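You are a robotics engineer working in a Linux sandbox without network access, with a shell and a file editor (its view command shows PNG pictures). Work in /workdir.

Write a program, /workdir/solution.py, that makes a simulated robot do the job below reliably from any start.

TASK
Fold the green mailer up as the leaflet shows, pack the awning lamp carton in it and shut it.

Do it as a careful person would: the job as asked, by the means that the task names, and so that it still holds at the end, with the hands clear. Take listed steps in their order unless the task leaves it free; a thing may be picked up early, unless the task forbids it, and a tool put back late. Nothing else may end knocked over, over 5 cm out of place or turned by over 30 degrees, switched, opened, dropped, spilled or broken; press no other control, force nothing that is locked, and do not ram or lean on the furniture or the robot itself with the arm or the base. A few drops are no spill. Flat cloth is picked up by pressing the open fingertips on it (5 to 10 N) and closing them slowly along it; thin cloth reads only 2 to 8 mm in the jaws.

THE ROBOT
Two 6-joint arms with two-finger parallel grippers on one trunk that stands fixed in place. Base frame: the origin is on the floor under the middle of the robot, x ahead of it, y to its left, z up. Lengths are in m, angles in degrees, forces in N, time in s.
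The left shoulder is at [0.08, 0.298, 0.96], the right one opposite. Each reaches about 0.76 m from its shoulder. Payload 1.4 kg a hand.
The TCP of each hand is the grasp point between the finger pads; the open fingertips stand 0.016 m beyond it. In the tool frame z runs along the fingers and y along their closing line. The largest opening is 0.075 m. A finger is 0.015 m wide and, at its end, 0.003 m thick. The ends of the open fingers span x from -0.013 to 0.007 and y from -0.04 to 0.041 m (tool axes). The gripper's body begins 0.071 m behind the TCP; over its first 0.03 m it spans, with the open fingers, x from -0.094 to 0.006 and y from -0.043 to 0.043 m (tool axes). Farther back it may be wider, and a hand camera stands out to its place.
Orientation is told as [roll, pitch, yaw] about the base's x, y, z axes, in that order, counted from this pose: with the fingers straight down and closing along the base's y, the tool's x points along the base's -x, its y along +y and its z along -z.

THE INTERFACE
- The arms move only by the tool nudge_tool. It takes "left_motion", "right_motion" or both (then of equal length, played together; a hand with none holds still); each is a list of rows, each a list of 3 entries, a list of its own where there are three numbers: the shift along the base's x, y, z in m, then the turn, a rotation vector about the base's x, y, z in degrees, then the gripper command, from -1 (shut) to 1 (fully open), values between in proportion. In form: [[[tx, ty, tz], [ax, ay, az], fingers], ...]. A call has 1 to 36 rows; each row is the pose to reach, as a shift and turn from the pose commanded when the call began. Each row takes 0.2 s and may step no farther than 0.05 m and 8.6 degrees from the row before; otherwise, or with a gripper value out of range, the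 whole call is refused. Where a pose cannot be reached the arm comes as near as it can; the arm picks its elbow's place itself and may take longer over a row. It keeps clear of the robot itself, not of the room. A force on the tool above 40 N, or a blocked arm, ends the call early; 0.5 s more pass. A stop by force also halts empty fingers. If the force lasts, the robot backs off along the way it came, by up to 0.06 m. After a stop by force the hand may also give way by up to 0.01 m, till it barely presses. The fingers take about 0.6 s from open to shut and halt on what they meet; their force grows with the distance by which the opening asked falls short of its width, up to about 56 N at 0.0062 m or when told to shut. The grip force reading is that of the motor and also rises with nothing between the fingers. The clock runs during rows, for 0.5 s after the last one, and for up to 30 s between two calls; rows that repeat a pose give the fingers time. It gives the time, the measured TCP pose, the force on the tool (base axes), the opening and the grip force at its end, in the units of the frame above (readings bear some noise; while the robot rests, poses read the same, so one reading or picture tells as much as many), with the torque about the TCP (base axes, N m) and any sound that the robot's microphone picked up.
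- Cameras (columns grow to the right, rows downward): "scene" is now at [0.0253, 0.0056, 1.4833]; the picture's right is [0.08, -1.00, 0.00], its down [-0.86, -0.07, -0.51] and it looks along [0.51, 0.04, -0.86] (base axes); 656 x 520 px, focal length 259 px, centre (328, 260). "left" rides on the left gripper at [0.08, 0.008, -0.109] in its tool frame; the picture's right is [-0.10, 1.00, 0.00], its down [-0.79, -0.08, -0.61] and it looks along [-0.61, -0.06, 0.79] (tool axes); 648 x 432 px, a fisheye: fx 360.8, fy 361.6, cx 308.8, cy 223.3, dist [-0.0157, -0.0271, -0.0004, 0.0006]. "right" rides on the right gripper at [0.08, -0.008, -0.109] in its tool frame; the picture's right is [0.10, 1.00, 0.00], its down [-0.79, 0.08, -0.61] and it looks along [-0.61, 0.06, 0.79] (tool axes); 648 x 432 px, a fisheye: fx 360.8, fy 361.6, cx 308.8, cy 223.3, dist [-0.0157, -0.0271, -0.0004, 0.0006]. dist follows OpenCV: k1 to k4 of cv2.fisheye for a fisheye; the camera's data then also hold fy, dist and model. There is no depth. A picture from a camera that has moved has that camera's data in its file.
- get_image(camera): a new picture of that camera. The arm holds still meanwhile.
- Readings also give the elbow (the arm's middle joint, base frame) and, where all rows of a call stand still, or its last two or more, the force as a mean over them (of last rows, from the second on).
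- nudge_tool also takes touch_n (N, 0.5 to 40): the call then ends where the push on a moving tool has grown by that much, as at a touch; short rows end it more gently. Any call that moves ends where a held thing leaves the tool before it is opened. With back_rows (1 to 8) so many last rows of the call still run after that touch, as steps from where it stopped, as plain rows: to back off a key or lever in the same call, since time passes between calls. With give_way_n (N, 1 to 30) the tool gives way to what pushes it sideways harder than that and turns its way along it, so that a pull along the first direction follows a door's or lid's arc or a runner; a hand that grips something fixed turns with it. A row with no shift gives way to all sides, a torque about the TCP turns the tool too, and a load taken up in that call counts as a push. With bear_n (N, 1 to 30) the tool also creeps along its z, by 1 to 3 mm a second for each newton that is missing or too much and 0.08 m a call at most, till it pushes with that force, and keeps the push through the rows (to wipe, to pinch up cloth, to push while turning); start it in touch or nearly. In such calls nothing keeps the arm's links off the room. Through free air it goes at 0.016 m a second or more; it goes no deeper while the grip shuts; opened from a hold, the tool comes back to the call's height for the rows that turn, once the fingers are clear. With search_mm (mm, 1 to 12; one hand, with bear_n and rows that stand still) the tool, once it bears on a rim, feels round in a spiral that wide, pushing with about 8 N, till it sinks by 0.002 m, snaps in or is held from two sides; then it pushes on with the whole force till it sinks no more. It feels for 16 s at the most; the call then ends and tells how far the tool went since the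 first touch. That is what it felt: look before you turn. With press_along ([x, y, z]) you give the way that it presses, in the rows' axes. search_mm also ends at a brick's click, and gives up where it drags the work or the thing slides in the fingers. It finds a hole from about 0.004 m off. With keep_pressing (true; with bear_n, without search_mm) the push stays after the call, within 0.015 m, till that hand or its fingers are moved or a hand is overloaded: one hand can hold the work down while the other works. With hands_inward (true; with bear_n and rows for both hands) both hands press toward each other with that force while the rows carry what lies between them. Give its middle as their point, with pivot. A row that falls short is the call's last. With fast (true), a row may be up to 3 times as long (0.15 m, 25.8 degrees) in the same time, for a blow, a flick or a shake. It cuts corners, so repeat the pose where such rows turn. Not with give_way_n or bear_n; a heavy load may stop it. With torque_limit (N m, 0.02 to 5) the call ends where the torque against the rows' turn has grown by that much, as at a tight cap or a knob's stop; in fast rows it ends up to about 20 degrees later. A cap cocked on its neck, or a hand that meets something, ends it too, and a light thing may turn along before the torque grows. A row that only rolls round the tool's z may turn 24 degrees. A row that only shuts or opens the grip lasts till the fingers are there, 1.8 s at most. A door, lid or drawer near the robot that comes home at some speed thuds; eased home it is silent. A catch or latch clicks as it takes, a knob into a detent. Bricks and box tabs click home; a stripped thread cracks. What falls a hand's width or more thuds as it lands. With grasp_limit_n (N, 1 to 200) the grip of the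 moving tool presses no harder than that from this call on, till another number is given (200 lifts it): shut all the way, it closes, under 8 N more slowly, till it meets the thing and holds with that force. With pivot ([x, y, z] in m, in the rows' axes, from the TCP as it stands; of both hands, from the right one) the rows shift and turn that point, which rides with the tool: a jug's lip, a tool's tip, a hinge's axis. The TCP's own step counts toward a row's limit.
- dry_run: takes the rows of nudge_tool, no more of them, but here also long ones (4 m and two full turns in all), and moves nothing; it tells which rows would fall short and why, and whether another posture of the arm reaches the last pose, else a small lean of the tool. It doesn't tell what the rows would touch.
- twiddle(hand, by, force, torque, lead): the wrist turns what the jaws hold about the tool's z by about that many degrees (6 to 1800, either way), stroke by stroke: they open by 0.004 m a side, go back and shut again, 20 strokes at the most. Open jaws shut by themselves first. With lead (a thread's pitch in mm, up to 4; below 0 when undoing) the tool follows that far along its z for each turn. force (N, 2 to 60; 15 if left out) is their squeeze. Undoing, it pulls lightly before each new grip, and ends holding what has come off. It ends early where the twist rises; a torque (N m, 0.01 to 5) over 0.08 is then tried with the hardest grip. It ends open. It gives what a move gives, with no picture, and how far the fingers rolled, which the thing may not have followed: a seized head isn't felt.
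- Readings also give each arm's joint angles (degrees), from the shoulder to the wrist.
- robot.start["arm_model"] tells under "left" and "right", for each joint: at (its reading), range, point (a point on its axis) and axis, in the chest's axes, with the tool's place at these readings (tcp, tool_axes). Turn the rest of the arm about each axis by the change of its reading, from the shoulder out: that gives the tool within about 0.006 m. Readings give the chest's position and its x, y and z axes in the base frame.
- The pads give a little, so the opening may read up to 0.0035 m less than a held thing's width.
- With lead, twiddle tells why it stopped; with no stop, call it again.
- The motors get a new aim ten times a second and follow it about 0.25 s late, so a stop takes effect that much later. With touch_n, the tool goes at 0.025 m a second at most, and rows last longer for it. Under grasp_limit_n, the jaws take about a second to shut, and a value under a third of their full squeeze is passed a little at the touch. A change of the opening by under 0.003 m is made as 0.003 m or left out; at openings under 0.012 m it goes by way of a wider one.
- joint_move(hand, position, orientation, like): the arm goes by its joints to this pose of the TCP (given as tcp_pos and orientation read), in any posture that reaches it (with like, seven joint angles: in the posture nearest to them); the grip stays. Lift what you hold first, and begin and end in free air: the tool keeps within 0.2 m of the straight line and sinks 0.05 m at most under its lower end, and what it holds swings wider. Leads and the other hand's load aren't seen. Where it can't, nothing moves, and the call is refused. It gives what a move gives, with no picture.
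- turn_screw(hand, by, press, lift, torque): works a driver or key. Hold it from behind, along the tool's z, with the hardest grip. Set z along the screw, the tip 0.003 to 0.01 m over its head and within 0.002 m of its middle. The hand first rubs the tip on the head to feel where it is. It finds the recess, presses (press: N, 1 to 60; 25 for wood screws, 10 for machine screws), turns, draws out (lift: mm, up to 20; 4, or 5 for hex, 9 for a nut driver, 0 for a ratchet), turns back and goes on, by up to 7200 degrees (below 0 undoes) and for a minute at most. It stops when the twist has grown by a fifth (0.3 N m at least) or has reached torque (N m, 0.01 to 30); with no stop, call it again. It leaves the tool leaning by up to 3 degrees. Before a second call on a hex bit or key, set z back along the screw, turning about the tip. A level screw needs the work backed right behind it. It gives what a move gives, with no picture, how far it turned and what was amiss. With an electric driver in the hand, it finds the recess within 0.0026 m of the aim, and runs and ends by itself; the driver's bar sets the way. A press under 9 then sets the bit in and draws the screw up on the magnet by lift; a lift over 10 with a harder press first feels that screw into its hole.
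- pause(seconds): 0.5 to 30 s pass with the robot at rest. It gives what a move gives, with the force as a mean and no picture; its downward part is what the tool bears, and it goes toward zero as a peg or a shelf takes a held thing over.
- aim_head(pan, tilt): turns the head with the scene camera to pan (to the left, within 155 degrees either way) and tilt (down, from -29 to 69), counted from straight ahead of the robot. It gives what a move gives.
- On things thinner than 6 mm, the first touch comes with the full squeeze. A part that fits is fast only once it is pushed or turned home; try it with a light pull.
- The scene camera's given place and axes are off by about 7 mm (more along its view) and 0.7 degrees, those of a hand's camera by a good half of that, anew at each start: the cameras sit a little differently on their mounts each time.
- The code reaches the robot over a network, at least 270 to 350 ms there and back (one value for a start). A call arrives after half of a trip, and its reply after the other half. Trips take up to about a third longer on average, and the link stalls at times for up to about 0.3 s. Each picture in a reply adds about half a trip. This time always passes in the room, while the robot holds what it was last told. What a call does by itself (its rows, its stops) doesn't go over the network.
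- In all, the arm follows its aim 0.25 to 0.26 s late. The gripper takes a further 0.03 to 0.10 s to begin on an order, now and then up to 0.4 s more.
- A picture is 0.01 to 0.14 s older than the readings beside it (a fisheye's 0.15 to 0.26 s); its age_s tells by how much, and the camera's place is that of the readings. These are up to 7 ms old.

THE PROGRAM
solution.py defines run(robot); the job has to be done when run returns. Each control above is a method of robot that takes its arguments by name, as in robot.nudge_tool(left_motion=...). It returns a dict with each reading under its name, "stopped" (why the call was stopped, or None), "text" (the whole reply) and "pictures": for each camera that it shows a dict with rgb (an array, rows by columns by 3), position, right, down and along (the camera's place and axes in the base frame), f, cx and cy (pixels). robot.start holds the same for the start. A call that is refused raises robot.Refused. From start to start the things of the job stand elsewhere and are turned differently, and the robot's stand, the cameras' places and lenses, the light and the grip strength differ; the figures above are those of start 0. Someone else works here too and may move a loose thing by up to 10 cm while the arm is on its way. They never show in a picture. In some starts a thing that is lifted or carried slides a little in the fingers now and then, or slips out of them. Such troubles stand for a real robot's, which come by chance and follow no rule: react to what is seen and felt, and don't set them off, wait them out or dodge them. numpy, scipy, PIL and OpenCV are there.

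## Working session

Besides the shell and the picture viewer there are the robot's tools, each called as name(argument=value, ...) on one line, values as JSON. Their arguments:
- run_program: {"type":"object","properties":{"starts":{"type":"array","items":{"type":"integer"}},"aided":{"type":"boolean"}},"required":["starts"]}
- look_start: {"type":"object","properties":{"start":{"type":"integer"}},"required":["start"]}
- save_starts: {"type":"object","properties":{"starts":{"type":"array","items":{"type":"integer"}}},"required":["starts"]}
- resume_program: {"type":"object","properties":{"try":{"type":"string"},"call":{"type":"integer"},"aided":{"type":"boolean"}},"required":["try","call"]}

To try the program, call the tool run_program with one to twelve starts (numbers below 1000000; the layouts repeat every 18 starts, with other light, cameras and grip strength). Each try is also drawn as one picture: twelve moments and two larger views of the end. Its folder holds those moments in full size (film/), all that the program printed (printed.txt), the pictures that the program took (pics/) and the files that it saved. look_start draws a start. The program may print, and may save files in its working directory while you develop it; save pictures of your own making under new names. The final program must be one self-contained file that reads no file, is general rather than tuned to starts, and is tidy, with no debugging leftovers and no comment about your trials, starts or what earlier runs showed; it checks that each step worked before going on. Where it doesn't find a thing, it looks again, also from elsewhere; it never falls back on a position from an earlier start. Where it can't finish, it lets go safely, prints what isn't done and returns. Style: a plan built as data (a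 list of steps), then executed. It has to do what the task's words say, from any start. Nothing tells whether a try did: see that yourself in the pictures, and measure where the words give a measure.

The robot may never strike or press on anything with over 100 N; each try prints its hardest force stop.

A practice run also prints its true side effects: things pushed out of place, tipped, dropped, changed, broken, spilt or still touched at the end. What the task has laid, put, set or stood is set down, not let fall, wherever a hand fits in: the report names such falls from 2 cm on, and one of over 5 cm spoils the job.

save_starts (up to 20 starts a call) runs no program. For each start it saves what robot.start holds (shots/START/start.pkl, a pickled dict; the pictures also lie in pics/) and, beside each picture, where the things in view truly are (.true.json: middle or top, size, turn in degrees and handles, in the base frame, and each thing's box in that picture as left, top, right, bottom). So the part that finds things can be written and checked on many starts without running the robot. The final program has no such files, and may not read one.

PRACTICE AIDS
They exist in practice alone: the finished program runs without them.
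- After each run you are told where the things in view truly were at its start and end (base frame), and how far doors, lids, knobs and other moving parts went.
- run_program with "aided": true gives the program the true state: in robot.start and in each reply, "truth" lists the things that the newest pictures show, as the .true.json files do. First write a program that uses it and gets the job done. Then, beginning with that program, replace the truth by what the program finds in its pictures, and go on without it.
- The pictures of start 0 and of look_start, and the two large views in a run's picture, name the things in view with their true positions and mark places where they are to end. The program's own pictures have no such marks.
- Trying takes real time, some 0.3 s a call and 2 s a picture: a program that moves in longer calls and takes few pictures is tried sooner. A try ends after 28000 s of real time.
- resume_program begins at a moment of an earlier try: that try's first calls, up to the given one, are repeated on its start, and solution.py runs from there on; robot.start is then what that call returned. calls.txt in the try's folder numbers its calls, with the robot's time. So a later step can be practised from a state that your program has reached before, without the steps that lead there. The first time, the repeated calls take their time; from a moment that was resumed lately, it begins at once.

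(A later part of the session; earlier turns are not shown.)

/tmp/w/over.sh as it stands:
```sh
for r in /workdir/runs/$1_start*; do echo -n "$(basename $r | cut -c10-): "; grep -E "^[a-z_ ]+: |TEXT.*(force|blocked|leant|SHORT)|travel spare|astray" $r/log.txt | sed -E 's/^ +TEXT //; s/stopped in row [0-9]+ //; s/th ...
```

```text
truly, at the start (base frame, m): green mailer middle [0.271, 0.166, 0.741], turned -77.0 degrees; awning lamp carton middle [0.522, -0.092, 0.756], turned 15.0 degrees; green mailer inside top [0.275, 0.167, 0.743], turned -77.0 degrees; green mailer left back ear middle [0.335, 0.319, 0.741], turned to 0.0 degrees (shut 90.0, open 0.0); green mailer back wall middle [0.366, 0.188, 0.741], turned to -0.0 degrees (shut 90.0, open 0.0); green mailer left outer wall middle [0.239, 0.303, 0.741], turned to 0.0 degrees (shut 90.0, open 0.0); green mailer left wall top middle [0.232, 0.337, 0.741], turned to 0.0 degrees (shut 90.0, open 0.0); green mailer left lid wing middle [0.435, 0.327, 0.741], turned to 0.0 degrees (shut 90.0, open 0.0); green mailer left inner wall middle [0.224, 0.37, 0.741], turned to 0.0 degrees (shut 90.0, open 0.0); green mailer lid middle [0.46, 0.21, 0.741], turned to -0.0 degrees (shut 90.0, open 0.0); green mailer left front ear middle [0.146, 0.276, 0.741], turned to -0.0 degrees (shut 90.0, open 0.0); green mailer front wall middle [0.175, 0.144, 0.741], turned to 0.0 degrees (shut 90.0, open 0.0); green mailer right back ear middle [0.395, 0.056, 0.741], turned to 0.0 degrees (shut 90.0, open 0.0); green mailer right outer wall middle [0.302, 0.03, 0.741], turned to 0.0 degrees (shut 90.0, open 0.0); green mailer right lid wing middle [0.489, 0.092, 0.741], turned to 0.0 degrees (shut 90.0, open 0.0); green mailer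 tuck flap middle [0.551, 0.23, 0.741], turned to -0.0 degrees (shut 90.0, open 0.0)
truly, at the end (base frame, m): green mailer middle [0.353, 0.149, 0.741], turned -109.0 degrees; green mailer left wall top middle [0.388, 0.249, 0.804], turned to 92.5 degrees (shut 90.0, open 0.0); green mailer left outer wall middle [0.389, 0.252, 0.773], turned to 89.6 degrees (shut 90.0, open 0.0); green mailer left inner wall middle [0.386, 0.245, 0.773], turned to 86.8 degrees (shut 90.0, open 0.0); green mailer left lid wing middle [0.383, 0.236, 0.779], turned to 103.0 degrees (shut 90.0, open 0.0); green mailer front wall middle [0.29, 0.171, 0.773], turned to 89.4 degrees (shut 90.0, open 0.0); green mailer lid middle [0.354, 0.149, 0.802], turned to 91.5 degrees (shut 90.0, open 0.0)
truly, parts that move: green mailer left back ear turns from 90 (shut) to 0 (open) degrees: 0 at the start, 0 to 172 on the way, 89.6 at the end; green mailer back wall turns from 90 (shut) to 0 (open) degrees: -0 at the start, -0.5 to 91.2 on the way, 90.6 at the end; green mailer left outer wall turns from 90 (shut) to 0 (open) degrees: 0 at the start, 0 to 94.5 on the way, 89.6 at the end; green mailer left wall top turns from 90 (shut) to 0 (open) degrees: 0 at the start, -0.2 to 99.1 on the way, 92.5 at the end; green mailer left lid wing turns from 90 (shut) to 0 (open) degrees: 0 at the start, 0 to 172 on the way, 103 at the end; green mailer left inner wall turns from 90 (shut) to 0 (open) degrees: 0 at the start, 0 to 106.4 on the way, 86.8 at the end; green mailer lid turns from 90 (shut) to 0 (open) degrees: -0 at the start, -20.8 to 91.5 on the way, 91.5 at the end; green mailer left front ear turns from 90 (shut) to 0 (open) degrees: -0 at the start, -29.3 to 172 on the way, 89.6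 at the end

start 186: the program ran to its end; ended at 979 s after 443 calls; force stops 0; side effects: none; picture: runs/046_start186/film.png
truly, at the start (base frame, m): green mailer middle [0.261, 0.07, 0.741], turned -108.0 degrees; awning lamp carton middle [0.536, -0.078, 0.759], turned -94.0 degrees; green mailer inside top [0.265, 0.069, 0.743], turned -108.0 degrees; green mailer left wall top middle [0.316, 0.236, 0.742], turned to -0.0 degrees (shut 90.0, open 0.0); green mailer left outer wall middle [0.305, 0.203, 0.742], turned to -0.0 degrees (shut 90.0, open 0.0); green mailer left inner wall middle [0.327, 0.268, 0.742], turned to -0.0 degrees (shut 90.0, open 0.0); green mailer left back ear middle [0.395, 0.167, 0.741], turned to 0.0 degrees (shut 90.0, open 0.0); green mailer left front ear middle [0.212, 0.228, 0.742], turned to -0.0 degrees (shut 90.0, open 0.0); green mailer left lid wing middle [0.485, 0.122, 0.741], turned to 0.0 degrees (shut 90.0, open 0.0); green mailer back wall middle [0.354, 0.039, 0.741], turned to -0.0 degrees (shut 90.0, open 0.0); green mailer front wall middle [0.168, 0.101, 0.742], turned to 0.0 degrees (shut 90.0, open 0.0); green mailer lid middle [0.445, 0.008, 0.741], turned to -0.0 degrees (shut 90.0, open 0.0); drill bit middle [0.415, -0.21, 0.743], turned -7.0 degrees; green mailer right outer wall middle [0.217, -0.063, 0.741], turned to 0.0 degrees (shut 90.0, open 0.0); green mailer right back ear middle [0.31, -0.089, 0.741], turned to 0.0 degrees (shut 90.0, open 0.0); green mailer tuck flap middle [0.533, -0.021, 0.741], turned to -0.0 degrees (shut 90.0, open 0.0)
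truly, at the end (base frame, m): green mailer left wall top middle [0.398, 0.229, 0.804], turned to 93.6 degrees (shut 90.0, open 0.0); green mailer left outer wall middle [0.399, 0.232, 0.773], turned to 89.6 degrees (shut 90.0, open 0.0); green mailer left inner wall middle [0.396, 0.225, 0.773], turned to 85.8 degrees (shut 90.0, open 0.0); green mailer left lid wing middle [0.393, 0.216, 0.779], turned to 103.1 degrees (shut 90.0, open 0.0); green mailer front wall middle [0.296, 0.157, 0.773], turned to 89.4 degrees (shut 90.0, open 0.0); green mailer lid middle [0.358, 0.131, 0.802], turned to 91.5 degrees (shut 90.0, open 0.0); drill bit middle [0.415, -0.21, 0.743], turned -7.0 degrees
truly, parts that move: green mailer left wall top turns from 90 (shut) to 0 (open) degrees: -0 at the start, -0.3 to 98.9 on the way, 93.6 at the end; green mailer left outer wall turns from 90 (shut) to 0 (open) degrees: -0 at the start, -0.1 to 94.5 on the way, 89.6 at the end; green mailer left inner wall turns from 90 (shut) to 0 (open) degrees: -0 at the start, -0 to 108.7 on the way, 85.8 at the end; green mailer left back ear turns from 90 (shut) to 0 (open) degrees: 0 at the start, 0 to 172 on the way, 89.6 at the end; green mailer left front ear turns from 90 (shut) to 0 (open) degrees: -0 at the start, -36.3 to 172 on the way, 89.6 at the end; green mailer left lid wing turns from 90 (shut) to 0 (open) degrees: 0 at the start, 0 to 172 on the way, 103.1 at the end; green mailer back wall turns from 90 (shut) to 0 (open) degrees: -0 at the start, -0.6 to 91.2 on the way, 90.6 at the end; green mailer front wall turns from 90 (shut) to 0 (open) degrees: 0 at the start, 0 to 148.9 on the way, 89.4 at the end

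start 187: the program ran to its end; ended at 1048 s after 461 calls; force stops 0; side effects: none; picture: runs/046_start187/film.png
truly, at the start (base frame, m): green mailer middle [0.347, 0.2, 0.741], turned -88.0 degrees; green mailer inside top [0.351, 0.2, 0.743], turned -88.0 degrees; green mailer right front ear middle [0.256, 0.061, 0.741], turned to -0.0 degrees (shut 90.0, open 0.0); green mailer right inner wall middle [0.356, -0.009, 0.741], turned to 0.0 degrees (shut 90.0, open 0.0); green mailer right wall top middle [0.355, 0.025, 0.741], turned to 0.0 degrees (shut 90.0, open 0.0); green mailer right outer wall middle [0.353, 0.06, 0.741], turned to 0.0 degrees (shut 90.0, open 0.0); green mailer front wall middle [0.249, 0.196, 0.741], turned to 0.0 degrees (shut 90.0, open 0.0); green mailer left outer wall middle [0.341, 0.34, 0.741], turned to 0.0 degrees (shut 90.0, open 0.0); green mailer back wall middle [0.445, 0.204, 0.741], turned to -0.0 degrees (shut 90.0, open 0.0); green mailer left front ear middle [0.245, 0.33, 0.741], turned to -0.0 degrees (shut 90.0, open 0.0); green mailer left wall top middle [0.34, 0.375, 0.741], turned to 0.0 degrees (shut 90.0, open 0.0); green mailer right back ear middle [0.449, 0.069, 0.741], turned to 0.0 degrees (shut 90.0, open 0.0); green mailer left back ear middle [0.438, 0.339, 0.741], turned to 0.0 degrees (shut 90.0, open 0.0); green mailer left inner wall middle [0.338, 0.409, 0.741], turned to 0.0 degrees (shut 90.0, open 0.0); drill bit middle [0.465, -0.16, 0.743], turned -7.0 degrees; green mailer lid middle [0.541, 0.208, 0.741], turned to -0.0 degrees (shut 90.0, open 0.0)
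truly, at the end (base frame, m): green mailer middle [0.362, 0.14, 0.741], turned -111.0 degrees; green mailer left wall top middle [0.4, 0.238, 0.804], turned to 93.4 degrees (shut 90.0, open 0.0); green mailer left outer wall middle [0.401, 0.242, 0.773], turned to 89.6 degrees (shut 90.0, open 0.0); green mailer left inner wall middle [0.399, 0.235, 0.773], turned to 85.9 degrees (shut 90.0, open 0.0); green mailer left lid wing middle [0.396, 0.226, 0.779], turned to 103.1 degrees (shut 90.0, open 0.0); green mailer front wall middle [0.3, 0.164, 0.773], turned to 89.4 degrees (shut 90.0, open 0.0); green mailer lid middle [0.363, 0.14, 0.802], turned to 91.5 degrees (shut 90.0, open 0.0)
truly, parts that move: green mailer right front ear turns from 90 (shut) to 0 (open) degrees: -0 at the start, -38.1 to 172 on the way, 89.6 at the end; green mailer right inner wall turns from 90 (shut) to 0 (open) degrees: 0 at the start, 0 to 108.6 on the way, 90.7 at the end; green mailer right wall top turns from 90 (shut) to 0 (open) degrees: 0 at the start, -0.2 to 99 on the way, 88.7 at the end; green mailer right outer wall turns from 90 (shut) to 0 (open) degrees: 0 at the start, 0 to 93.1 on the way, 89.6 at the end; green mailer front wall turns from 90 (shut) to 0 (open) degrees: 0 at the start, 0 to 149.3 on the way, 89.4 at the end; green mailer left outer wall turns from 90 (shut) to 0 (open) degrees: 0 at the start, 0 to 95.3 on the way, 89.6 at the end; green mailer back wall turns from 90 (shut) to 0 (open) degrees: -0 at the start, -0.5 to 91.2 on the way, 90.6 at the end; green mailer left front ear turns from 90 (shut) to 0 (open) degrees: -0 at the start, -38.1 to 172 on the way, 89.6 at the end

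start 188: the program ran to its end; ended at 965 s after 448 calls; force stops 0; side effects: spare mailer is still touched; picture: runs/046_start188/film.png
truly, at the start (base frame, m): green mailer middle [0.274, 0.272, 0.741], turned -112.0 degrees; awning lamp carton middle [0.669, -0.167, 0.756], turned 47.0 degrees; green mailer inside top [0.278, 0.27, 0.743], turned -112.0 degrees; green mailer front wall middle [0.183, 0.308, 0.741], turned to 0.0 degrees (shut 90.0, open 0.0); green mailer right inner wall middle [0.196, 0.078, 0.741], turned to 0.0 degrees (shut 90.0, open 0.0); green mailer back wall middle [0.365, 0.235, 0.741], turned to -0.0 degrees (shut 90.0, open 0.0); green mailer right back ear middle [0.313, 0.111, 0.741], turned to 0.0 degrees (shut 90.0, open 0.0); green mailer left outer wall middle [0.326, 0.402, 0.741], turned to 0.0 degrees (shut 90.0, open 0.0); green mailer right wall top middle [0.209, 0.11, 0.741], turned to 0.0 degrees (shut 90.0, open 0.0); drill bit middle [0.415, -0.06, 0.743], turned -7.0 degrees; green mailer left front ear middle [0.235, 0.433, 0.741], turned to -0.0 degrees (shut 90.0, open 0.0); green mailer right outer wall middle [0.222, 0.142, 0.741], turned to 0.0 degrees (shut 90.0, open 0.0); green mailer right lid wing middle [0.411, 0.087, 0.741], turned to 0.0 degrees (shut 90.0, open 0.0); green mailer left wall top middle [0.339, 0.434, 0.741], turned to 0.0 degrees (shut 90.0, open 0.0); green mailer left back ear middle [0.414, 0.361, 0.741], turned to 0.0 degrees (shut 90.0, open 0.0); green mailer right front ear middle [0.134, 0.183, 0.741], turned to -0.0 degrees (shut 90.0, open 0.0)
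truly, at the end (base frame, m): green mailer middle [0.395, 0.181, 0.741], turned -64.0 degrees; awning lamp carton middle [0.669, -0.167, 0.756], turned 47.0 degrees; green mailer inside top [0.398, 0.182, 0.743], turned -64.0 degrees; green mailer left lid wing middle [0.395, 0.315, 0.871], turned to 9.2 degrees (shut 90.0, open 0.0); green mailer front wall middle [0.335, 0.151, 0.773], turned to 89.8 degrees (shut 90.0, open 0.0); green mailer back wall middle [0.454, 0.21, 0.773], turned to 90.9 degrees (shut 90.0, open 0.0); green mailer right inner wall middle [0.44, 0.09, 0.775], turned to 99.5 degrees (shut 90.0, open 0.0); green mailer right outer wall middle [0.443, 0.083, 0.773], turned to 89.7 degrees (shut 90.0, open 0.0); green mailer right front ear middle [0.409, 0.07, 0.772], turned to 89.6 degrees (shut 90.0, open 0.0); green mailer right back ear middle [0.474, 0.102, 0.771], turned to 89.6 degrees (shut 90.0, open 0.0); green mailer right wall top middle [0.442, 0.086, 0.805], turned to 79.7 degrees (shut 90.0, open 0.0); green mailer left inner wall middle [0.35, 0.271, 0.773], turned to 85.8 degrees (shut 90.0, open 0.0); green mailer left wall top middle [0.348, 0.275, 0.804], turned to 93.5 degrees (shut 90.0, open 0.0); green mailer lid middle [0.452, 0.209, 0.869], turned to 0.7 degrees (shut 90.0, open 0.0); green mailer left outer wall middle [0.347, 0.278, 0.773], turned to 89.6 degrees (shut 90.0, open 0.0); green mailer tuck flap middle [0.45, 0.208, 0.962], turned to -0.9 degrees (shut 90.0, open 0.0)
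truly, parts that move: green mailer front wall turns from 90 (shut) to 0 (open) degrees: 0 at the start, 0 to 146 on the way, 89.8 at the end; green mailer right inner wall turns from 90 (shut) to 0 (open) degrees: 0 at the start, 0 to 110.6 on the way, 99.5 at the end; green mailer back wall turns from 90 (shut) to 0 (open) degrees: -0 at the start, -0.3 to 91.2 on the way, 90.9 at the end; green mailer right back ear turns from 90 (shut) to 0 (open) degrees: 0 at the start, 0 to 166.3 on the way, 89.6 at the end; green mailer left outer wall turns from 90 (shut) to 0 (open) degrees: 0 at the start, 0 to 98.4 on the way, 89.6 at the end; green mailer right wall top turns from 90 (shut) to 0 (open) degrees: 0 at the start, -0.1 to 98.3 on the way, 79.7 at the end; green mailer left front ear turns from 90 (shut) to 0 (open) degrees: -0 at the start, -26.7 to 172 on the way, 89.6 at the end; green mailer right outer wall turns from 90 (shut) to 0 (open) degrees: 0 at the start, 0 to 90.4 on the way, 89.7 at the end

start 189: the program ran to its end; ended at 983 s after 431 calls; force stops 0; side effects: none; picture: runs/046_start189/film.png
truly, at the start (base frame, m): green mailer middle [0.292, 0.256, 0.741], turned -86.0 degrees; awning lamp carton middle [0.645, -0.24, 0.756], turned -47.0 degrees; green mailer inside top [0.296, 0.256, 0.743], turned -86.0 degrees; green mailer back wall middle [0.39, 0.263, 0.741], turned to -0.0 degrees (shut 90.0, open 0.0); green mailer left back ear middle [0.379, 0.397, 0.741], turned to 0.0 degrees (shut 90.0, open 0.0); green mailer left outer wall middle [0.282, 0.396, 0.741], turned to 0.0 degrees (shut 90.0, open 0.0); green mailer lid middle [0.486, 0.269, 0.741], turned to -0.0 degrees (shut 90.0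, open 0.0); green mailer left wall top middle [0.28, 0.431, 0.741], turned to 0.0 degrees (shut 90.0, open 0.0); green mailer left lid wing middle [0.479, 0.389, 0.741], turned to 0.0 degrees (shut 90.0, open 0.0); green mailer front wall middle [0.194, 0.25, 0.741], turned to 0.0 degrees (shut 90.0, open 0.0); green mailer right back ear middle [0.397, 0.128, 0.741], turned to 0.0 degrees (shut 90.0, open 0.0); green mailer left inner wall middle [0.278, 0.465, 0.741], turned to 0.0 degrees (shut 90.0, open 0.0); green mailer right outer wall middle [0.301, 0.116, 0.741], turned to 0.0 degrees (shut 90.0, open 0.0); green mailer left front ear middle [0.186, 0.384, 0.741], turned to -0.0 degrees (shut 90.0, open 0.0); green mailer right lid wing middle [0.495, 0.149, 0.741], turned to 0.0 degrees (shut 90.0, open 0.0); green mailer right wall top middle [0.303, 0.082, 0.741], turned to 0.0 degrees (shut 90.0, open 0.0)
truly, at the end (base frame, m): green mailer left wall top middle [0.404, 0.247, 0.804], turned to 93.3 degrees (shut 90.0, open 0.0); green mailer left outer wall middle [0.405, 0.25, 0.773], turned to 89.6 degrees (shut 90.0, open 0.0); green mailer left inner wall middle [0.402, 0.243, 0.773], turned to 86.1 degrees (shut 90.0, open 0.0); green mailer left lid wing middle [0.398, 0.234, 0.779], turned to 102.9 degrees (shut 90.0, open 0.0); green mailer front wall middle [0.3, 0.177, 0.773], turned to 89.4 degrees (shut 90.0, open 0.0); green mailer tuck flap middle [0.303, 0.176, 0.772], turned to 88.2 degrees (shut 90.0, open 0.0); green mailer lid middle [0.362, 0.15, 0.802], turned to 91.3 degrees (shut 90.0, open 0.0); drill bit middle [0.415, -0.16, 0.743], turned -7.0 degrees
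truly, parts that move: green mailer back wall turns from 90 (shut) to 0 (open) degrees: -0 at the start, -0.6 to 91.2 on the way, 90.7 at the end; green mailer left back ear turns from 90 (shut) to 0 (open) degrees: 0 at the start, 0 to 172 on the way, 89.6 at the end; green mailer left outer wall turns from 90 (shut) to 0 (open) degrees: 0 at the start, 0 to 95.9 on the way, 89.6 at the end; green mailer lid turns from 90 (shut) to 0 (open) degrees: -0 at the start, -21.7 to 91.3 on the way, 91.3 at the end; green mailer left wall top turns from 90 (shut) to 0 (open) degrees: 0 at the start, -0.3 to 98.5 on the way, 93.3 at the end; green mailer left lid wing turns from 90 (shut) to 0 (open) degrees: 0 at the start, 0 to 172 on the way, 102.9 at the end; green mailer front wall turns from 90 (shut) to 0 (open) degrees: 0 at the start, 0 to 147.3 on the way, 89.4 at the end; green mailer right back ear turns from 90 (shut) to 0 (open) degrees: 0 at the start, 0 to 171.3 on the way, 89.6 at the end

start 190: the program ran to its end; ended at 975 s after 446 calls; force stops 0; side effects: none; picture: runs/046_start190/film.png
truly, at the start (base frame, m): green mailer middle [0.277, 0.268, 0.741], turned -63.0 degrees; awning lamp carton middle [0.519, 0.036, 0.756], turned 37.0 degrees; green mailer inside top [0.281, 0.27, 0.743], turned -63.0 degrees; green mailer left outer wall middle [0.213, 0.392, 0.741], turned to 0.0 degrees (shut 90.0, open 0.0); green mailer left wall top middle [0.197, 0.423, 0.741], turned to 0.0 degrees (shut 90.0, open 0.0); green mailer left back ear middle [0.301, 0.432, 0.741], turned to 0.0 degrees (shut 90.0, open 0.0); green mailer left inner wall middle [0.181, 0.454, 0.741], turned to 0.0 degrees (shut 90.0, open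 0.0); green mailer back wall middle [0.365, 0.313, 0.741], turned to -0.0 degrees (shut 90.0, open 0.0); green mailer front wall middle [0.191, 0.223, 0.741], turned to 0.0 degrees (shut 90.0, open 0.0); green mailer left lid wing middle [0.396, 0.465, 0.741], turned to 0.0 degrees (shut 90.0, open 0.0); green mailer lid middle [0.45, 0.357, 0.741], turned to -0.0 degrees (shut 90.0, open 0.0); green mailer right outer wall middle [0.342, 0.144, 0.741], turned to 0.0 degrees (shut 90.0, open 0.0); green mailer right back ear middle [0.425, 0.193, 0.741], turned to 0.0 degrees (shut 90.0, open 0.0); green mailer right front ear middle [0.253, 0.104, 0.741], turned to -0.0 degrees (shut 90.0, open 0.0); green mailer right wall top middle [0.358, 0.113, 0.741], turned to 0.0 degrees (shut 90.0, open 0.0); green mailer right lid wing middle [0.507, 0.251, 0.741], turned to 0.0 degrees (shut 90.0, open 0.0)
truly, at the end (base frame, m): green mailer left wall top middle [0.387, 0.243, 0.804], turned to 93.4 degrees (shut 90.0, open 0.0); green mailer left outer wall middle [0.388, 0.246, 0.773], turned to 89.6 degrees (shut 90.0, open 0.0); green mailer left inner wall middle [0.386, 0.239, 0.773], turned to 85.9 degrees (shut 90.0, open 0.0); green mailer left lid wing middle [0.382, 0.23, 0.779], turned to 103.1 degrees (shut 90.0, open 0.0); green mailer front wall middle [0.286, 0.17, 0.773], turned to 89.4 degrees (shut 90.0, open 0.0); green mailer tuck flap middle [0.289, 0.169, 0.772], turned to 88.1 degrees (shut 90.0, open 0.0); green mailer lid middle [0.349, 0.145, 0.802], turned to 91.5 degrees (shut 90.0, open 0.0)
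truly, parts that move: green mailer left outer wall turns from 90 (shut) to 0 (open) degrees: 0 at the start, -0.1 to 95.3 on the way, 89.6 at the end; green mailer left wall top turns from 90 (shut) to 0 (open) degrees: 0 at the start, -0.1 to 98.5 on the way, 93.4 at the end; green mailer left back ear turns from 90 (shut) to 0 (open) degrees: 0 at the start, 0 to 171 on the way, 89.6 at the end; green mailer left inner wall turns from 90 (shut) to 0 (open) degrees: 0 at the start, 0 to 110.7 on the way, 85.9 at the end; green mailer back wall turns from 90 (shut) to 0 (open) degrees: -0 at the start, -0.6 to 91.2 on the way, 90.6 at the end; green mailer front wall turns from 90 (shut) to 0 (open) degrees: 0 at the start, 0 to 149.5 on the way, 89.4 at the end; green mailer left lid wing turns from 90 (shut) to 0 (open) degrees: 0 at the start, 0 to 172 on the way, 103.1 at the end; green mailer lid turns from 90 (shut) to 0 (open) degrees: -0 at the start, -21.3 to 91.5 on the way, 91.5 at the end

start 192: the program ran to its end; ended at 999 s after 445 calls; force stops 0; side effects: none; picture: runs/046_start192/film.png
truly, at the start (base frame, m): green mailer middle [0.322, 0.23, 0.741], turned -70.0 degrees; awning lamp carton middle [0.543, 0.039, 0.756], turned -152.0 degrees; green mailer inside top [0.326, 0.232, 0.743], turned -70.0 degrees; green mailer left outer wall middle [0.275, 0.362, 0.741], turned to 0.0 degrees (shut 90.0, open 0.0); green mailer left wall top middle [0.263, 0.395, 0.741], turned to 0.0 degrees (shut 90.0, open 0.0); green mailer left inner wall middle [0.251, 0.427, 0.741], turned to 0.0 degrees (shut 90.0, open 0.0); green mailer left back ear middle [0.367, 0.39, 0.741], turned to 0.0 degrees (shut 90.0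, open 0.0); green mailer left front ear middle [0.185, 0.324, 0.741], turned to -0.0 degrees (shut 90.0, open 0.0); green mailer back wall middle [0.414, 0.264, 0.741], turned to -0.0 degrees (shut 90.0, open 0.0); green mailer front wall middle [0.23, 0.197, 0.741], turned to 0.0 degrees (shut 90.0, open 0.0); green mailer left lid wing middle [0.466, 0.41, 0.741], turned to 0.0 degrees (shut 90.0, open 0.0); green mailer lid middle [0.505, 0.296, 0.741], turned to -0.0 degrees (shut 90.0, open 0.0); green mailer right outer wall middle [0.37, 0.099, 0.741], turned to 0.0 degrees (shut 90.0, open 0.0); green mailer right back ear middle [0.459, 0.136, 0.741], turned to 0.0 degrees (shut 90.0, open 0.0); green mailer right front ear middle [0.277, 0.071, 0.741], turned to -0.0 degrees (shut 90.0, open 0.0); green mailer right wall top middle [0.382, 0.066, 0.741], turned to 0.0 degrees (shut 90.0, open 0.0)
truly, at the end (base frame, m): green mailer middle [0.338, 0.144, 0.741], turned -112.0 degrees; green mailer left wall top middle [0.377, 0.242, 0.804], turned to 94.0 degrees (shut 90.0, open 0.0); green mailer left outer wall middle [0.378, 0.245, 0.773], turned to 89.6 degrees (shut 90.0, open 0.0); green mailer left inner wall middle [0.376, 0.238, 0.773], turned to 85.3 degrees (shut 90.0, open 0.0); green mailer left lid wing middle [0.372, 0.229, 0.779], turned to 103.0 degrees (shut 90.0, open 0.0); green mailer front wall middle [0.276, 0.169, 0.773], turned to 89.4 degrees (shut 90.0, open 0.0); green mailer tuck flap middle [0.279, 0.168, 0.772], turned to 88.1 degrees (shut 90.0, open 0.0); green mailer lid middle [0.339, 0.144, 0.802], turned to 91.5 degrees (shut 90.0, open 0.0)
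truly, parts that move: green mailer left outer wall turns from 90 (shut) to 0 (open) degrees: 0 at the start, -0.1 to 97.3 on the way, 89.6 at the end; green mailer left wall top turns from 90 (shut) to 0 (open) degrees: 0 at the start, -0.2 to 99.4 on the way, 94 at the end; green mailer left inner wall turns from 90 (shut) to 0 (open) degrees: 0 at the start, 0 to 106.1 on the way, 85.3 at the end; green mailer left back ear turns from 90 (shut) to 0 (open) degrees: 0 at the start, 0 to 170.7 on the way, 89.6 at the end; green mailer left front ear turns from 90 (shut) to 0 (open) degrees: -0 at the start, -68.5 to 172 on the way, 89.6 at the end; green mailer back wall turns from 90 (shut) to 0 (open) degrees: -0 at the start, -0.1 to 91.2 on the way, 90.6 at the end; green mailer front wall turns from 90 (shut) to 0 (open) degrees: 0 at the start, 0 to 158 on the way, 89.4 at the end; green mailer left lid wing turns from 90 (shut) to 0 (open) degrees: 0 at the start, 0 to 172 on the way, 103 at the end

start 195: the program ran to its end; ended at 1050 s after 467 calls; force stops 0; side effects: none; picture: runs/046_start195/film.png
truly, at the start (base frame, m): green mailer middle [0.406, 0.09, 0.741], turned -52.0 degrees; awning lamp carton middle [0.728, -0.151, 0.756], turned 116.0 degrees; green mailer inside top [0.409, 0.093, 0.743], turned -52.0 degrees; green mailer left outer wall middle [0.32, 0.201, 0.741], turned to 0.0 degrees (shut 90.0, open 0.0); green mailer left front ear middle [0.247, 0.138, 0.741], turned to -0.0 degrees (shut 90.0, open 0.0); green mailer left wall top middle [0.299, 0.229, 0.741], turned to 0.0 degrees (shut 90.0, open 0.0); green mailer left inner wall middle [0.278, 0.256, 0.741], turned to 0.0 degrees (shut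 90.0, open 0.0); green mailer front wall middle [0.329, 0.031, 0.741], turned to 0.0 degrees (shut 90.0, open 0.0); green mailer left back ear middle [0.4, 0.256, 0.741], turned to 0.0 degrees (shut 90.0, open 0.0); green mailer back wall middle [0.483, 0.151, 0.741], turned to -0.0 degrees (shut 90.0, open 0.0); green mailer left lid wing middle [0.487, 0.306, 0.741], turned to 0.0 degrees (shut 90.0, open 0.0); green mailer right front ear middle [0.412, -0.075, 0.741], turned to -0.0 degrees (shut 90.0, open 0.0); green mailer right outer wall middle [0.492, -0.02, 0.741], turned to 0.0 degrees (shut 90.0, open 0.0); green mailer lid middle [0.56, 0.21, 0.741], turned to -0.0 degrees (shut 90.0, open 0.0); green mailer right back ear middle [0.565, 0.043, 0.741], turned to 0.0 degrees (shut 90.0, open 0.0); green mailer right wall top middle [0.513, -0.048, 0.741], turned to 0.0 degrees (shut 90.0, open 0.0)
truly, at the end (base frame, m): green mailer left wall top middle [0.401, 0.246, 0.804], turned to 93.5 degrees (shut 90.0, open 0.0); green mailer left outer wall middle [0.402, 0.249, 0.773], turned to 89.6 degrees (shut 90.0, open 0.0); green mailer left inner wall middle [0.399, 0.242, 0.773], turned to 85.9 degrees (shut 90.0, open 0.0); green mailer left lid wing middle [0.396, 0.233, 0.779], turned to 103.1 degrees (shut 90.0, open 0.0); green mailer front wall middle [0.302, 0.169, 0.773], turned to 89.4 degrees (shut 90.0, open 0.0); green mailer lid middle [0.366, 0.146, 0.802], turned to 91.5 degrees (shut 90.0, open 0.0)
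truly, parts that move: green mailer left outer wall turns from 90 (shut) to 0 (open) degrees: 0 at the start, 0 to 94.6 on the way, 89.6 at the end; green mailer left front ear turns from 90 (shut) to 0 (open) degrees: -0 at the start, -41.6 to 172 on the way, 89.6 at the end; green mailer left wall top turns from 90 (shut) to 0 (open) degrees: 0 at the start, -1.5 to 98.6 on the way, 93.5 at the end; green mailer left inner wall turns from 90 (shut) to 0 (open) degrees: 0 at the start, 0 to 110.8 on the way, 85.9 at the end; green mailer front wall turns from 90 (shut) to 0 (open) degrees: 0 at the start, 0 to 150.1 on the way, 89.4 at the end; green mailer left back ear turns from 90 (shut) to 0 (open) degrees: 0 at the start, 0 to 172 on the way, 89.6 at the end; green mailer back wall turns from 90 (shut) to 0 (open) degrees: -0 at the start, -0.1 to 91.2 on the way, 90.6 at the end; green mailer left lid wing turns from 90 (shut) to 0 (open) degrees: 0 at the start, 0 to 172 on the way, 103.1 at the end

start 197: the program ran to its end; ended at 1029 s after 445 calls; force stops 0; side effects: none; picture: runs/046_start197/film.png
truly, at the start (base frame, m): green mailer middle [0.394, 0.292, 0.741], turned -61.0 degrees; awning lamp carton middle [0.653, -0.022, 0.756], turned 143.0 degrees; green mailer inside top [0.398, 0.294, 0.743], turned -61.0 degrees; green mailer left front ear middle [0.245, 0.364, 0.741], turned to -0.0 degrees (shut 90.0, open 0.0); green mailer left outer wall middle [0.327, 0.415, 0.741], turned to 0.0 degrees (shut 90.0, open 0.0); green mailer left wall top middle [0.311, 0.445, 0.741], turned to 0.0 degrees (shut 90.0, open 0.0); green mailer left inner wall middle [0.294, 0.475, 0.741], turned to 0.0 degrees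 (shut 90.0, open 0.0); green mailer front wall middle [0.308, 0.245, 0.741], turned to 0.0 degrees (shut 90.0, open 0.0); green mailer left back ear middle [0.415, 0.456, 0.741], turned to 0.0 degrees (shut 90.0, open 0.0); green mailer back wall middle [0.481, 0.339, 0.741], turned to -0.0 degrees (shut 90.0, open 0.0); green mailer left lid wing middle [0.509, 0.491, 0.741], turned to 0.0 degrees (shut 90.0, open 0.0); green mailer right front ear middle [0.374, 0.127, 0.741], turned to -0.0 degrees (shut 90.0, open 0.0); green mailer right outer wall middle [0.461, 0.169, 0.741], turned to 0.0 degrees (shut 90.0, open 0.0); green mailer lid middle [0.565, 0.385, 0.741], turned to -0.0 degrees (shut 90.0, open 0.0); green mailer right back ear middle [0.544, 0.22, 0.741], turned to 0.0 degrees (shut 90.0, open 0.0); green mailer right wall top middle [0.478, 0.138, 0.741], turned to 0.0 degrees (shut 90.0, open 0.0)
truly, at the end (base frame, m): green mailer middle [0.349, 0.147, 0.741], turned -113.0 degrees; green mailer left wall top middle [0.389, 0.244, 0.804], turned to 93.5 degrees (shut 90.0, open 0.0); green mailer left outer wall middle [0.391, 0.247, 0.773], turned to 89.6 degrees (shut 90.0, open 0.0); green mailer left inner wall middle [0.388, 0.241, 0.773], turned to 85.8 degrees (shut 90.0, open 0.0); green mailer left lid wing middle [0.384, 0.232, 0.779], turned to 103.0 degrees (shut 90.0, open 0.0); green mailer front wall middle [0.287, 0.173, 0.773], turned to 89.4 degrees (shut 90.0, open 0.0); green mailer lid middle [0.349, 0.147, 0.802], turned to 91.5 degrees (shut 90.0, open 0.0)
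truly, parts that move: green mailer left front ear turns from 90 (shut) to 0 (open) degrees: -0 at the start, -37.8 to 172 on the way, 89.6 at the end; green mailer left outer wall turns from 90 (shut) to 0 (open) degrees: 0 at the start, 0 to 95 on the way, 89.6 at the end; green mailer left wall top turns from 90 (shut) to 0 (open) degrees: 0 at the start, -0.4 to 98.8 on the way, 93.5 at the end; green mailer left inner wall turns from 90 (shut) to 0 (open) degrees: 0 at the start, 0 to 108.6 on the way, 85.8 at the end; green mailer front wall turns from 90 (shut) to 0 (open) degrees: 0 at the start, 0 to 149.2 on the way, 89.4 at the end; green mailer left back ear turns from 90 (shut) to 0 (open) degrees: 0 at the start, 0 to 172 on the way, 89.6 at the end; green mailer back wall turns from 90 (shut) to 0 (open) degrees: -0 at the start, -0.3 to 91.2 on the way, 90.6 at the end; green mailer left lid wing turns from 90 (shut) to 0 (open) degrees: 0 at the start, 0 to 172 on the way, 103 at the end
```

```bash
cd /workdir; sh /tmp/w/over.sh 046 2>/dev/null | cut -c1-420; grep -h "^END" runs/046_start*/log.txt | sed 's/LO.*RI=[0-9]*//' | cut -c1-110; cat /tmp/batch.txt | cut -c1-260
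```

```text
180:  R: real 4605 cpu 76 
181: 406 right hand SHORT: row 2 (row 2: arm would meet robot's body; short by 0; R: pack r;real 4563 cpu 75 
183:  R: real 4358 cpu 68 
185: raise front wall: raise_front has not worked; R: raise_front r;real 4712 cpu 77 
186:  R: real 4330 cpu 72 
187:  R: pack r;real 4506 cpu 79 
188: 188 (right hand): arm was blocked (hand on something outside);raise front wall: raise_front has not worked;fold near wing: fold_wing has not worked;fold near wing: fold_wing has not worked;try: _run(Spy(robot)); R: raise_front r;fold_wing l;fold_wing l;real 4179 cpu 77 
189:  R: real 4370 cpu 74 
190:  R: real 4350 cpu 72 
192:  R: real 4446 cpu 76 
195: carry: right hand was stopped;carry: jaws are empty;carry: jaws are empty;pack: carton has slipped from jaws; R: pack r;real 4521 cpu 77 
197:  R: set_aside r;real 4583 cpu 75 
END front=89  LW=103 flap=88 RW=103 carton [7,-8,19] 172 1007s
END RI=86 RO=90 RW=92 back=91 front=89 lid=91 LI=86 flap=88 LO=90 LW=103 carton [4,4,19] -17 1015s
END front=89  RW=103 carton [4,-11,19] -179 993s
END back=91  carton [2,-3,19] 164 1109s
END  RW=103 carton [-2,-3,19] -16 979s
END RI=91 RO=90 front=89 LO=90 back=91 LI=86 lid=92 RW=103 LW=103 flap=88 carton [2,-2,19] 164 1048s
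END front=90 RI=100 back=91 LO=90 RO=90 RW=0 LI=86 LW=9 lid=1 flap=-1 carton [433,94,16] 111 964s
END back=91  flap=88 carton [0,-5,19] 172 983s
END  carton [4,-3,19] 164 975s
END  RW=103 flap=88 carton [1,-2,19] -15 999s
END  carton [3,-1,19] -15 1050s
END  RW=103 carton [1,-6,19] -15 1029s
0 FAIL lid=-5 flap=3 LW=-0 RW=1 carton [366,-238,16] -19 767s | drag: the mailer has slipped from the jaws | lock_wall: the right inner wall has not gone down | lock_wall: the right inner wall has not gone down | roll the far side wall in: lock_wall has not wo
1 FAIL lid=1 flap=-3 LW=-0 RW=12 carton [351,279,16] -87 919s | drag: the mailer has slipped from the jaws | fold_wing: the right wing has slipped | fold_wing: the right wing has slipped | fold_wing: the right wing has slipped (+10)
2 OK lid=92 flap=87 LW=100 RW=102 carton [2,-7,19] 0 908s |  
3 FAIL lid=-0 flap=0 LW=1 RW=1 carton [412,90,16] 62 184s | drag: the jaws have missed the card | drag: the jaws have missed the card | lay the blank out and start its side panels: drag has not worked | drag: the jaws have missed the card (+6)
4 FAIL lid=0 flap=-0 LW=0 RW=0 carton [153,416,16] 32 160s | drag: the jaws have missed the card | drag: the jaws have missed the card | lay the blank out and start its side panels: drag has not worked | drag: the jaws have missed the card (+6)
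5 OK lid=91 flap=88 LW=102 RW=103 carton [2,-18,19] -178 921s | stand_back: the left hand was stopped 
6 OK lid=92 flap=87 LW=100 RW=100 carton [1,-11,19] -10 908s | stand_back: the left hand was stopped 
7 FAIL lid=-6 flap=-3 LW=-2 RW=3 carton [415,151,16] 25 816s | lock_wall: the left hand was stopped | lock_wall: the left hand was stopped | roll the far side wall in: lock_wall has not worked | hold_front: the jaws have missed the card (+11)
8 OK lid=92 flap=88 LW=101 RW=101 carton [1,-14,19] 171 915s | fold_flap: the jaws have missed the card 
9 FAIL lid=-3 flap=2 LW=-2 RW=-0 carton [431,215,16] 39 620s | stand_back: the left hand was stopped | set_front: the front wall is blocked | roll the far side wall in: set_front has not worked | hold_front: the jaws have missed the card (+6)
10 OK lid=92 flap=88 LW=101 RW=101 carton [2,-13,19] 179 971s | stand_back: the left hand was stopped | stand_back: the left hand was stopped | roll the far side wall in: stand_back has not worked 
11 OK lid=92 flap=88 LW=98 RW=102 carton [2,-5,19] 0 902s | stand_back: the left hand was stopped 
12 OK lid=92 flap=88 LW=100 RW=102 carton [4,-17,19] 1 905s | fold_wing: the left wing has slipped 
13 OK lid=92 flap=88 LW=101 RW=103 carton [4,-12,19] -179 916s | stand_back: the left hand was stopped 
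14 OK lid=91 flap=88 LW=103 RW=103 carton [0,-15,19] -1 866s |  
15 FAIL lid=-4 flap=2 LW=-3 RW=-0 carton [368,-53,16] 160 733s | stand_back: the left hand was stopped | lock_wall: the right inner wall has not gone down | lock_wall: the right inner wall has not gone down | roll the far side wall in: lock_wall has not worked
16 OK lid=92 flap=88 LW=101 RW=104 carton [1,-6,19] -1 878s | fold_wing: the right wing has slipped 
17 OK lid=92 flap=88 LW=101 RW=101 carton [1,-14,19] 0 944s |  
```

```bash
cd /workdir; sh /tmp/w/over.sh 046 | head -60; ls runs/046_start188
```

```text
180:  R: real 4605 cpu 76 
181: 406 right hand SHORT: row 2 (row 2: arm would meet robot's body; short by 0; R: pack r;real 4563 cpu 75 
183:  R: real 4358 cpu 68 
185: raise front wall: raise_front has not worked; R: raise_front r;real 4712 cpu 77 
186:  R: real 4330 cpu 72 
187:  R: pack r;real 4506 cpu 79 
188: 188 (right hand): arm was blocked (hand on something outside);raise front wall: raise_front has not worked;fold near wing: fold_wing has not worked;fold near wing: fold_wing has not worked;try: _run(Spy(robot)); R: raise_front r;fold_wing l;fold_wing l;real 4179 cpu 77 
189:  R: real 4370 cpu 74 
190:  R: real 4350 cpu 72 
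192:  R: real 4446 cpu 76 
195: carry: right hand was stopped;carry: jaws are empty;carry: jaws are empty;pack: carton has slipped from jaws; R: pack r;real 4521 cpu 77 
197:  R: set_aside r;real 4583 cpu 75 
calls.txt
film
film.png
log.pkl
log.txt
pics
printed.txt
solution.py
```

```bash
cd /workdir; awk '/STAGE 10/,0' runs/046_start188/log.txt | cut -c1-220 | head -120
```

```text
STAGE 10 fold the near wing
== move_box r [345] 763s @434,242,-87  
    look 347 r [437,168] box[16,0]-3 carton[-1,1]+0 RI:90/101 RT:90/79 LI:90/86 
  dragged [349] 766s @376,185,-63 r[121,-5,22]w8 
    look 350 r [442,169] box[16,-1]-4 carton[3,0]+0 RI:90/101 RT:90/79 LI:90/86 
== unpinch r [352] 768s @376,185,-62  
  let go [353] 772s @374,180,-63 r[117,-23,96]w30 
== press_top r [353] 772s @374,180,-63  
    look 355 r [404,316] box[15,0]-3 carton[1,1]+0 RI:90/100 RT:90/79 LI:90/86 
  pressed [358] 780s @374,180,-63 r[121,-18,60]w0 
== hold_box r [359] 782s @374,180,-63  
    look 360 r [427,222] box[15,0]-4 carton[2,0]+1 RI:90/100 RT:90/79 LI:90/86 
  holds [365] 793s @374,180,-63 r[35,-4,-1]w0 front=89
== fold_wing l [365] 793s @374,180,-63  
    look 366 l [490,172] box[15,0]-4 carton[1,0]+1 RI:90/100 RT:90/79 LI:90/86 
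  turned (70, -1, 0) [369] 807s @374,180,-63 l[-76,46,130]w47 r[36,-3,0]w0 LW=18
  squeezed [370] 812s @376,179,-64 l[-56,65,136]w3 r[37,-2,0]w0 LW=5
fold_wing: the left wing has slipped
    look 371 l [481,212] box[16,-1]-3 carton[1,0]+0 RI:90/100 RT:90/80 LI:90/86 
== fold_wing l [373] 814s @377,179,-64  LW=13
    look 374 l [489,176] box[16,-1]-3 carton[0,0]+0 RI:90/100 RT:90/80 LI:90/86 
  turned (70, -1, 0) [377] 825s @377,179,-64 l[-76,45,127]w51 r[36,-3,0]w0 LW=18
  squeezed [378] 829s @379,177,-65 l[-57,62,134]w3 r[36,-3,0]w0 LW=5
fold_wing: the left wing has slipped
    look 379 l [478,222] box[16,0]-3 carton[-3,1]-0 RI:90/100 RT:90/80 LI:90/86 
== fold_wing l [381] 832s @379,177,-65  LW=13
    look 382 l [487,175] box[16,0]-3 carton[-3,1]-0 RI:90/100 RT:90/80 LI:90/86 
  turned (70, -1, 0) [385] 842s @379,177,-65 l[-77,43,128]w47 r[36,-3,0]w0 LW=18
  squeezed [386] 846s @380,176,-65 l[-55,64,134]w3 r[36,-3,0]w0 LW=2
fold_wing: the left wing has slipped
    look 387 l [479,188] box[16,-1]-4 carton[2,0]+1 RI:90/100 RT:90/80 LI:90/86 
fold the near wing: fold_wing has not worked
  RECOVER [389] 849s @381,176,-65 l[-107,63,167]w18 r[36,-4,0]w0 LW=11
    look 391  [463] box[16,0]-3 carton[0,0]-0 RI:90/100 RT:90/80 LI:90/86 
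    look 394 lr [426,358,418] box[16,0]-3 carton[-4,1]+0 RI:90/100 RT:90/80 LI:90/86 
== move_box r [397] 864s @381,175,-65  
    look 399 r [308,176] box[16,0]-3 carton[-1,0]+0 RI:90/100 RT:90/80 LI:90/86 
  pinched [403] 877s @391,177,-66 tilt(1, 2) r[66,-73,46]w3 
    look 406 r [390,139] box[18,0]-4 carton[2,1]+0 RI:90/100 RT:90/80 LI:90/86 
  dragged [408] 881s @389,185,-64 r[68,-69,45]w3 
    look 409 r [389,139] box[17,0]-3 carton[0,1]-0 RI:90/100 RT:90/80 LI:90/86 
== unpinch r [411] 884s @389,185,-64  
  let go [412] 887s @389,185,-64 r[105,-54,119]w30 
== press_top r [412] 887s @389,185,-64  
    look 414 r [403,310] box[17,1]-3 carton[-2,1]-0 RI:90/100 RT:90/80 LI:90/86 
  pressed [417] 898s @389,185,-64 r[123,-15,60]w0 
== hold_box r [418] 899s @391,185,-63  
    look 419 r [442,228] box[17,-1]-4 carton[3,0]+0 RI:90/100 RT:90/80 LI:90/86 
  holds [424] 910s @391,185,-63 r[36,-7,-2]w0 
== fold_wing l [424] 910s @391,185,-63  
    look 425 l [469,168] box[17,-1]-4 carton[1,0]+0 RI:90/100 RT:90/80 LT:90/94 LI:90/86 
  turned (70, -1, 0) [428] 922s @391,185,-63 l[-76,44,127]w48 r[35,-6,-1]w0 LW=16
  squeezed [429] 926s @392,184,-63 l[-54,64,133]w3 r[36,-6,-1]w0 LW=4
fold_wing: the left wing has slipped
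    look 430 l [462,201] box[17,-1]-4 carton[1,0]+0 RI:90/100 RT:90/80 LT:90/94 LI:90/86 
== fold_wing l [432] 929s @392,183,-63  LW=11
    look 433 l [473,193] box[17,0]-4 carton[1,0]+0 RI:90/100 RT:90/80 LT:90/94 LI:90/86 
  turned (70, -1, 0) [436] 940s @392,183,-63 l[-75,44,126]w51 r[36,-5,-1]w0 LW=16
  squeezed [437] 944s @393,182,-64 l[-56,63,131]w3 r[36,-5,-1]w0 LW=4
fold_wing: the left wing has slipped
    look 438 l [457,188] box[17,0]-3 carton[-5,1]-0 RI:90/100 RT:90/80 LI:90/86 
== fold_wing l [440] 946s @393,182,-64  LW=11
    look 441 l [465,195] box[17,0]-3 carton[-5,1]-0 RI:90/100 RT:90/80 LT:89/94 LI:90/86 
  turned (70, -1, 0) [444] 957s @393,182,-64 l[-75,42,127]w55 r[36,-5,-1]w0 LW=16
  squeezed [445] 961s @395,181,-64 l[-55,63,131]w3 r[35,-6,-1]w0 LW=1 flap=-1
fold_wing: the left wing has slipped
    look 446 l [463,175] box[18,-1]-3 carton[-2,1]+0 RI:90/100 RT:90/80 LT:89/94 LI:90/86 
fold the near wing: fold_wing has not worked
  RECOVER [448] 964s @395,181,-64 l[-107,61,162]w18 r[35,-6,-1]w0 LW=9
^^^^^^^^^^^^^^^^^^^^^^^^^^^^^^^^^^^^^^^^^^^^^^^^^^^^^^^^^^^^^
  File "solution.py", line 1013, in expect
    raise Failed(otherwise)
<run_path>.Failed: fold_wing has not worked

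During handling of the above exception, another exception occurred:

Traceback (most recent call last):
  File "solution.py", line 2474, in run
    try: _run(Spy(robot))
         ~~~~^^^^^^^^^^^^
  File "solution.py", line 2368, in run
    while plan and do_stage(job, *plan[0]):
                   ~~~~~~~~^^^^^^^^^^^^^^^
  File "solution.py", line 2359, in do_stage
    recover(job)
    ~~~~~~~^^^^^
  File "solution.py", line 2470, in recover
    if D.recovered>(SIM.P.get('recover',9) if SIM else globals().get('RECOVERIES',4)): raise KeyError('too many failures')
                                                                                       ^^^^^^^^^^^^^^^^^^^^^^^^^^^^^^^^^^^
KeyError: 'too many failures'

END front=90 RI=100 back=91 LO=90 RO=90 RW=0 LI=86 LW=9 lid=1 flap=-1 carton [433,94,16] 111 964s
real 4179 cpu 77
```

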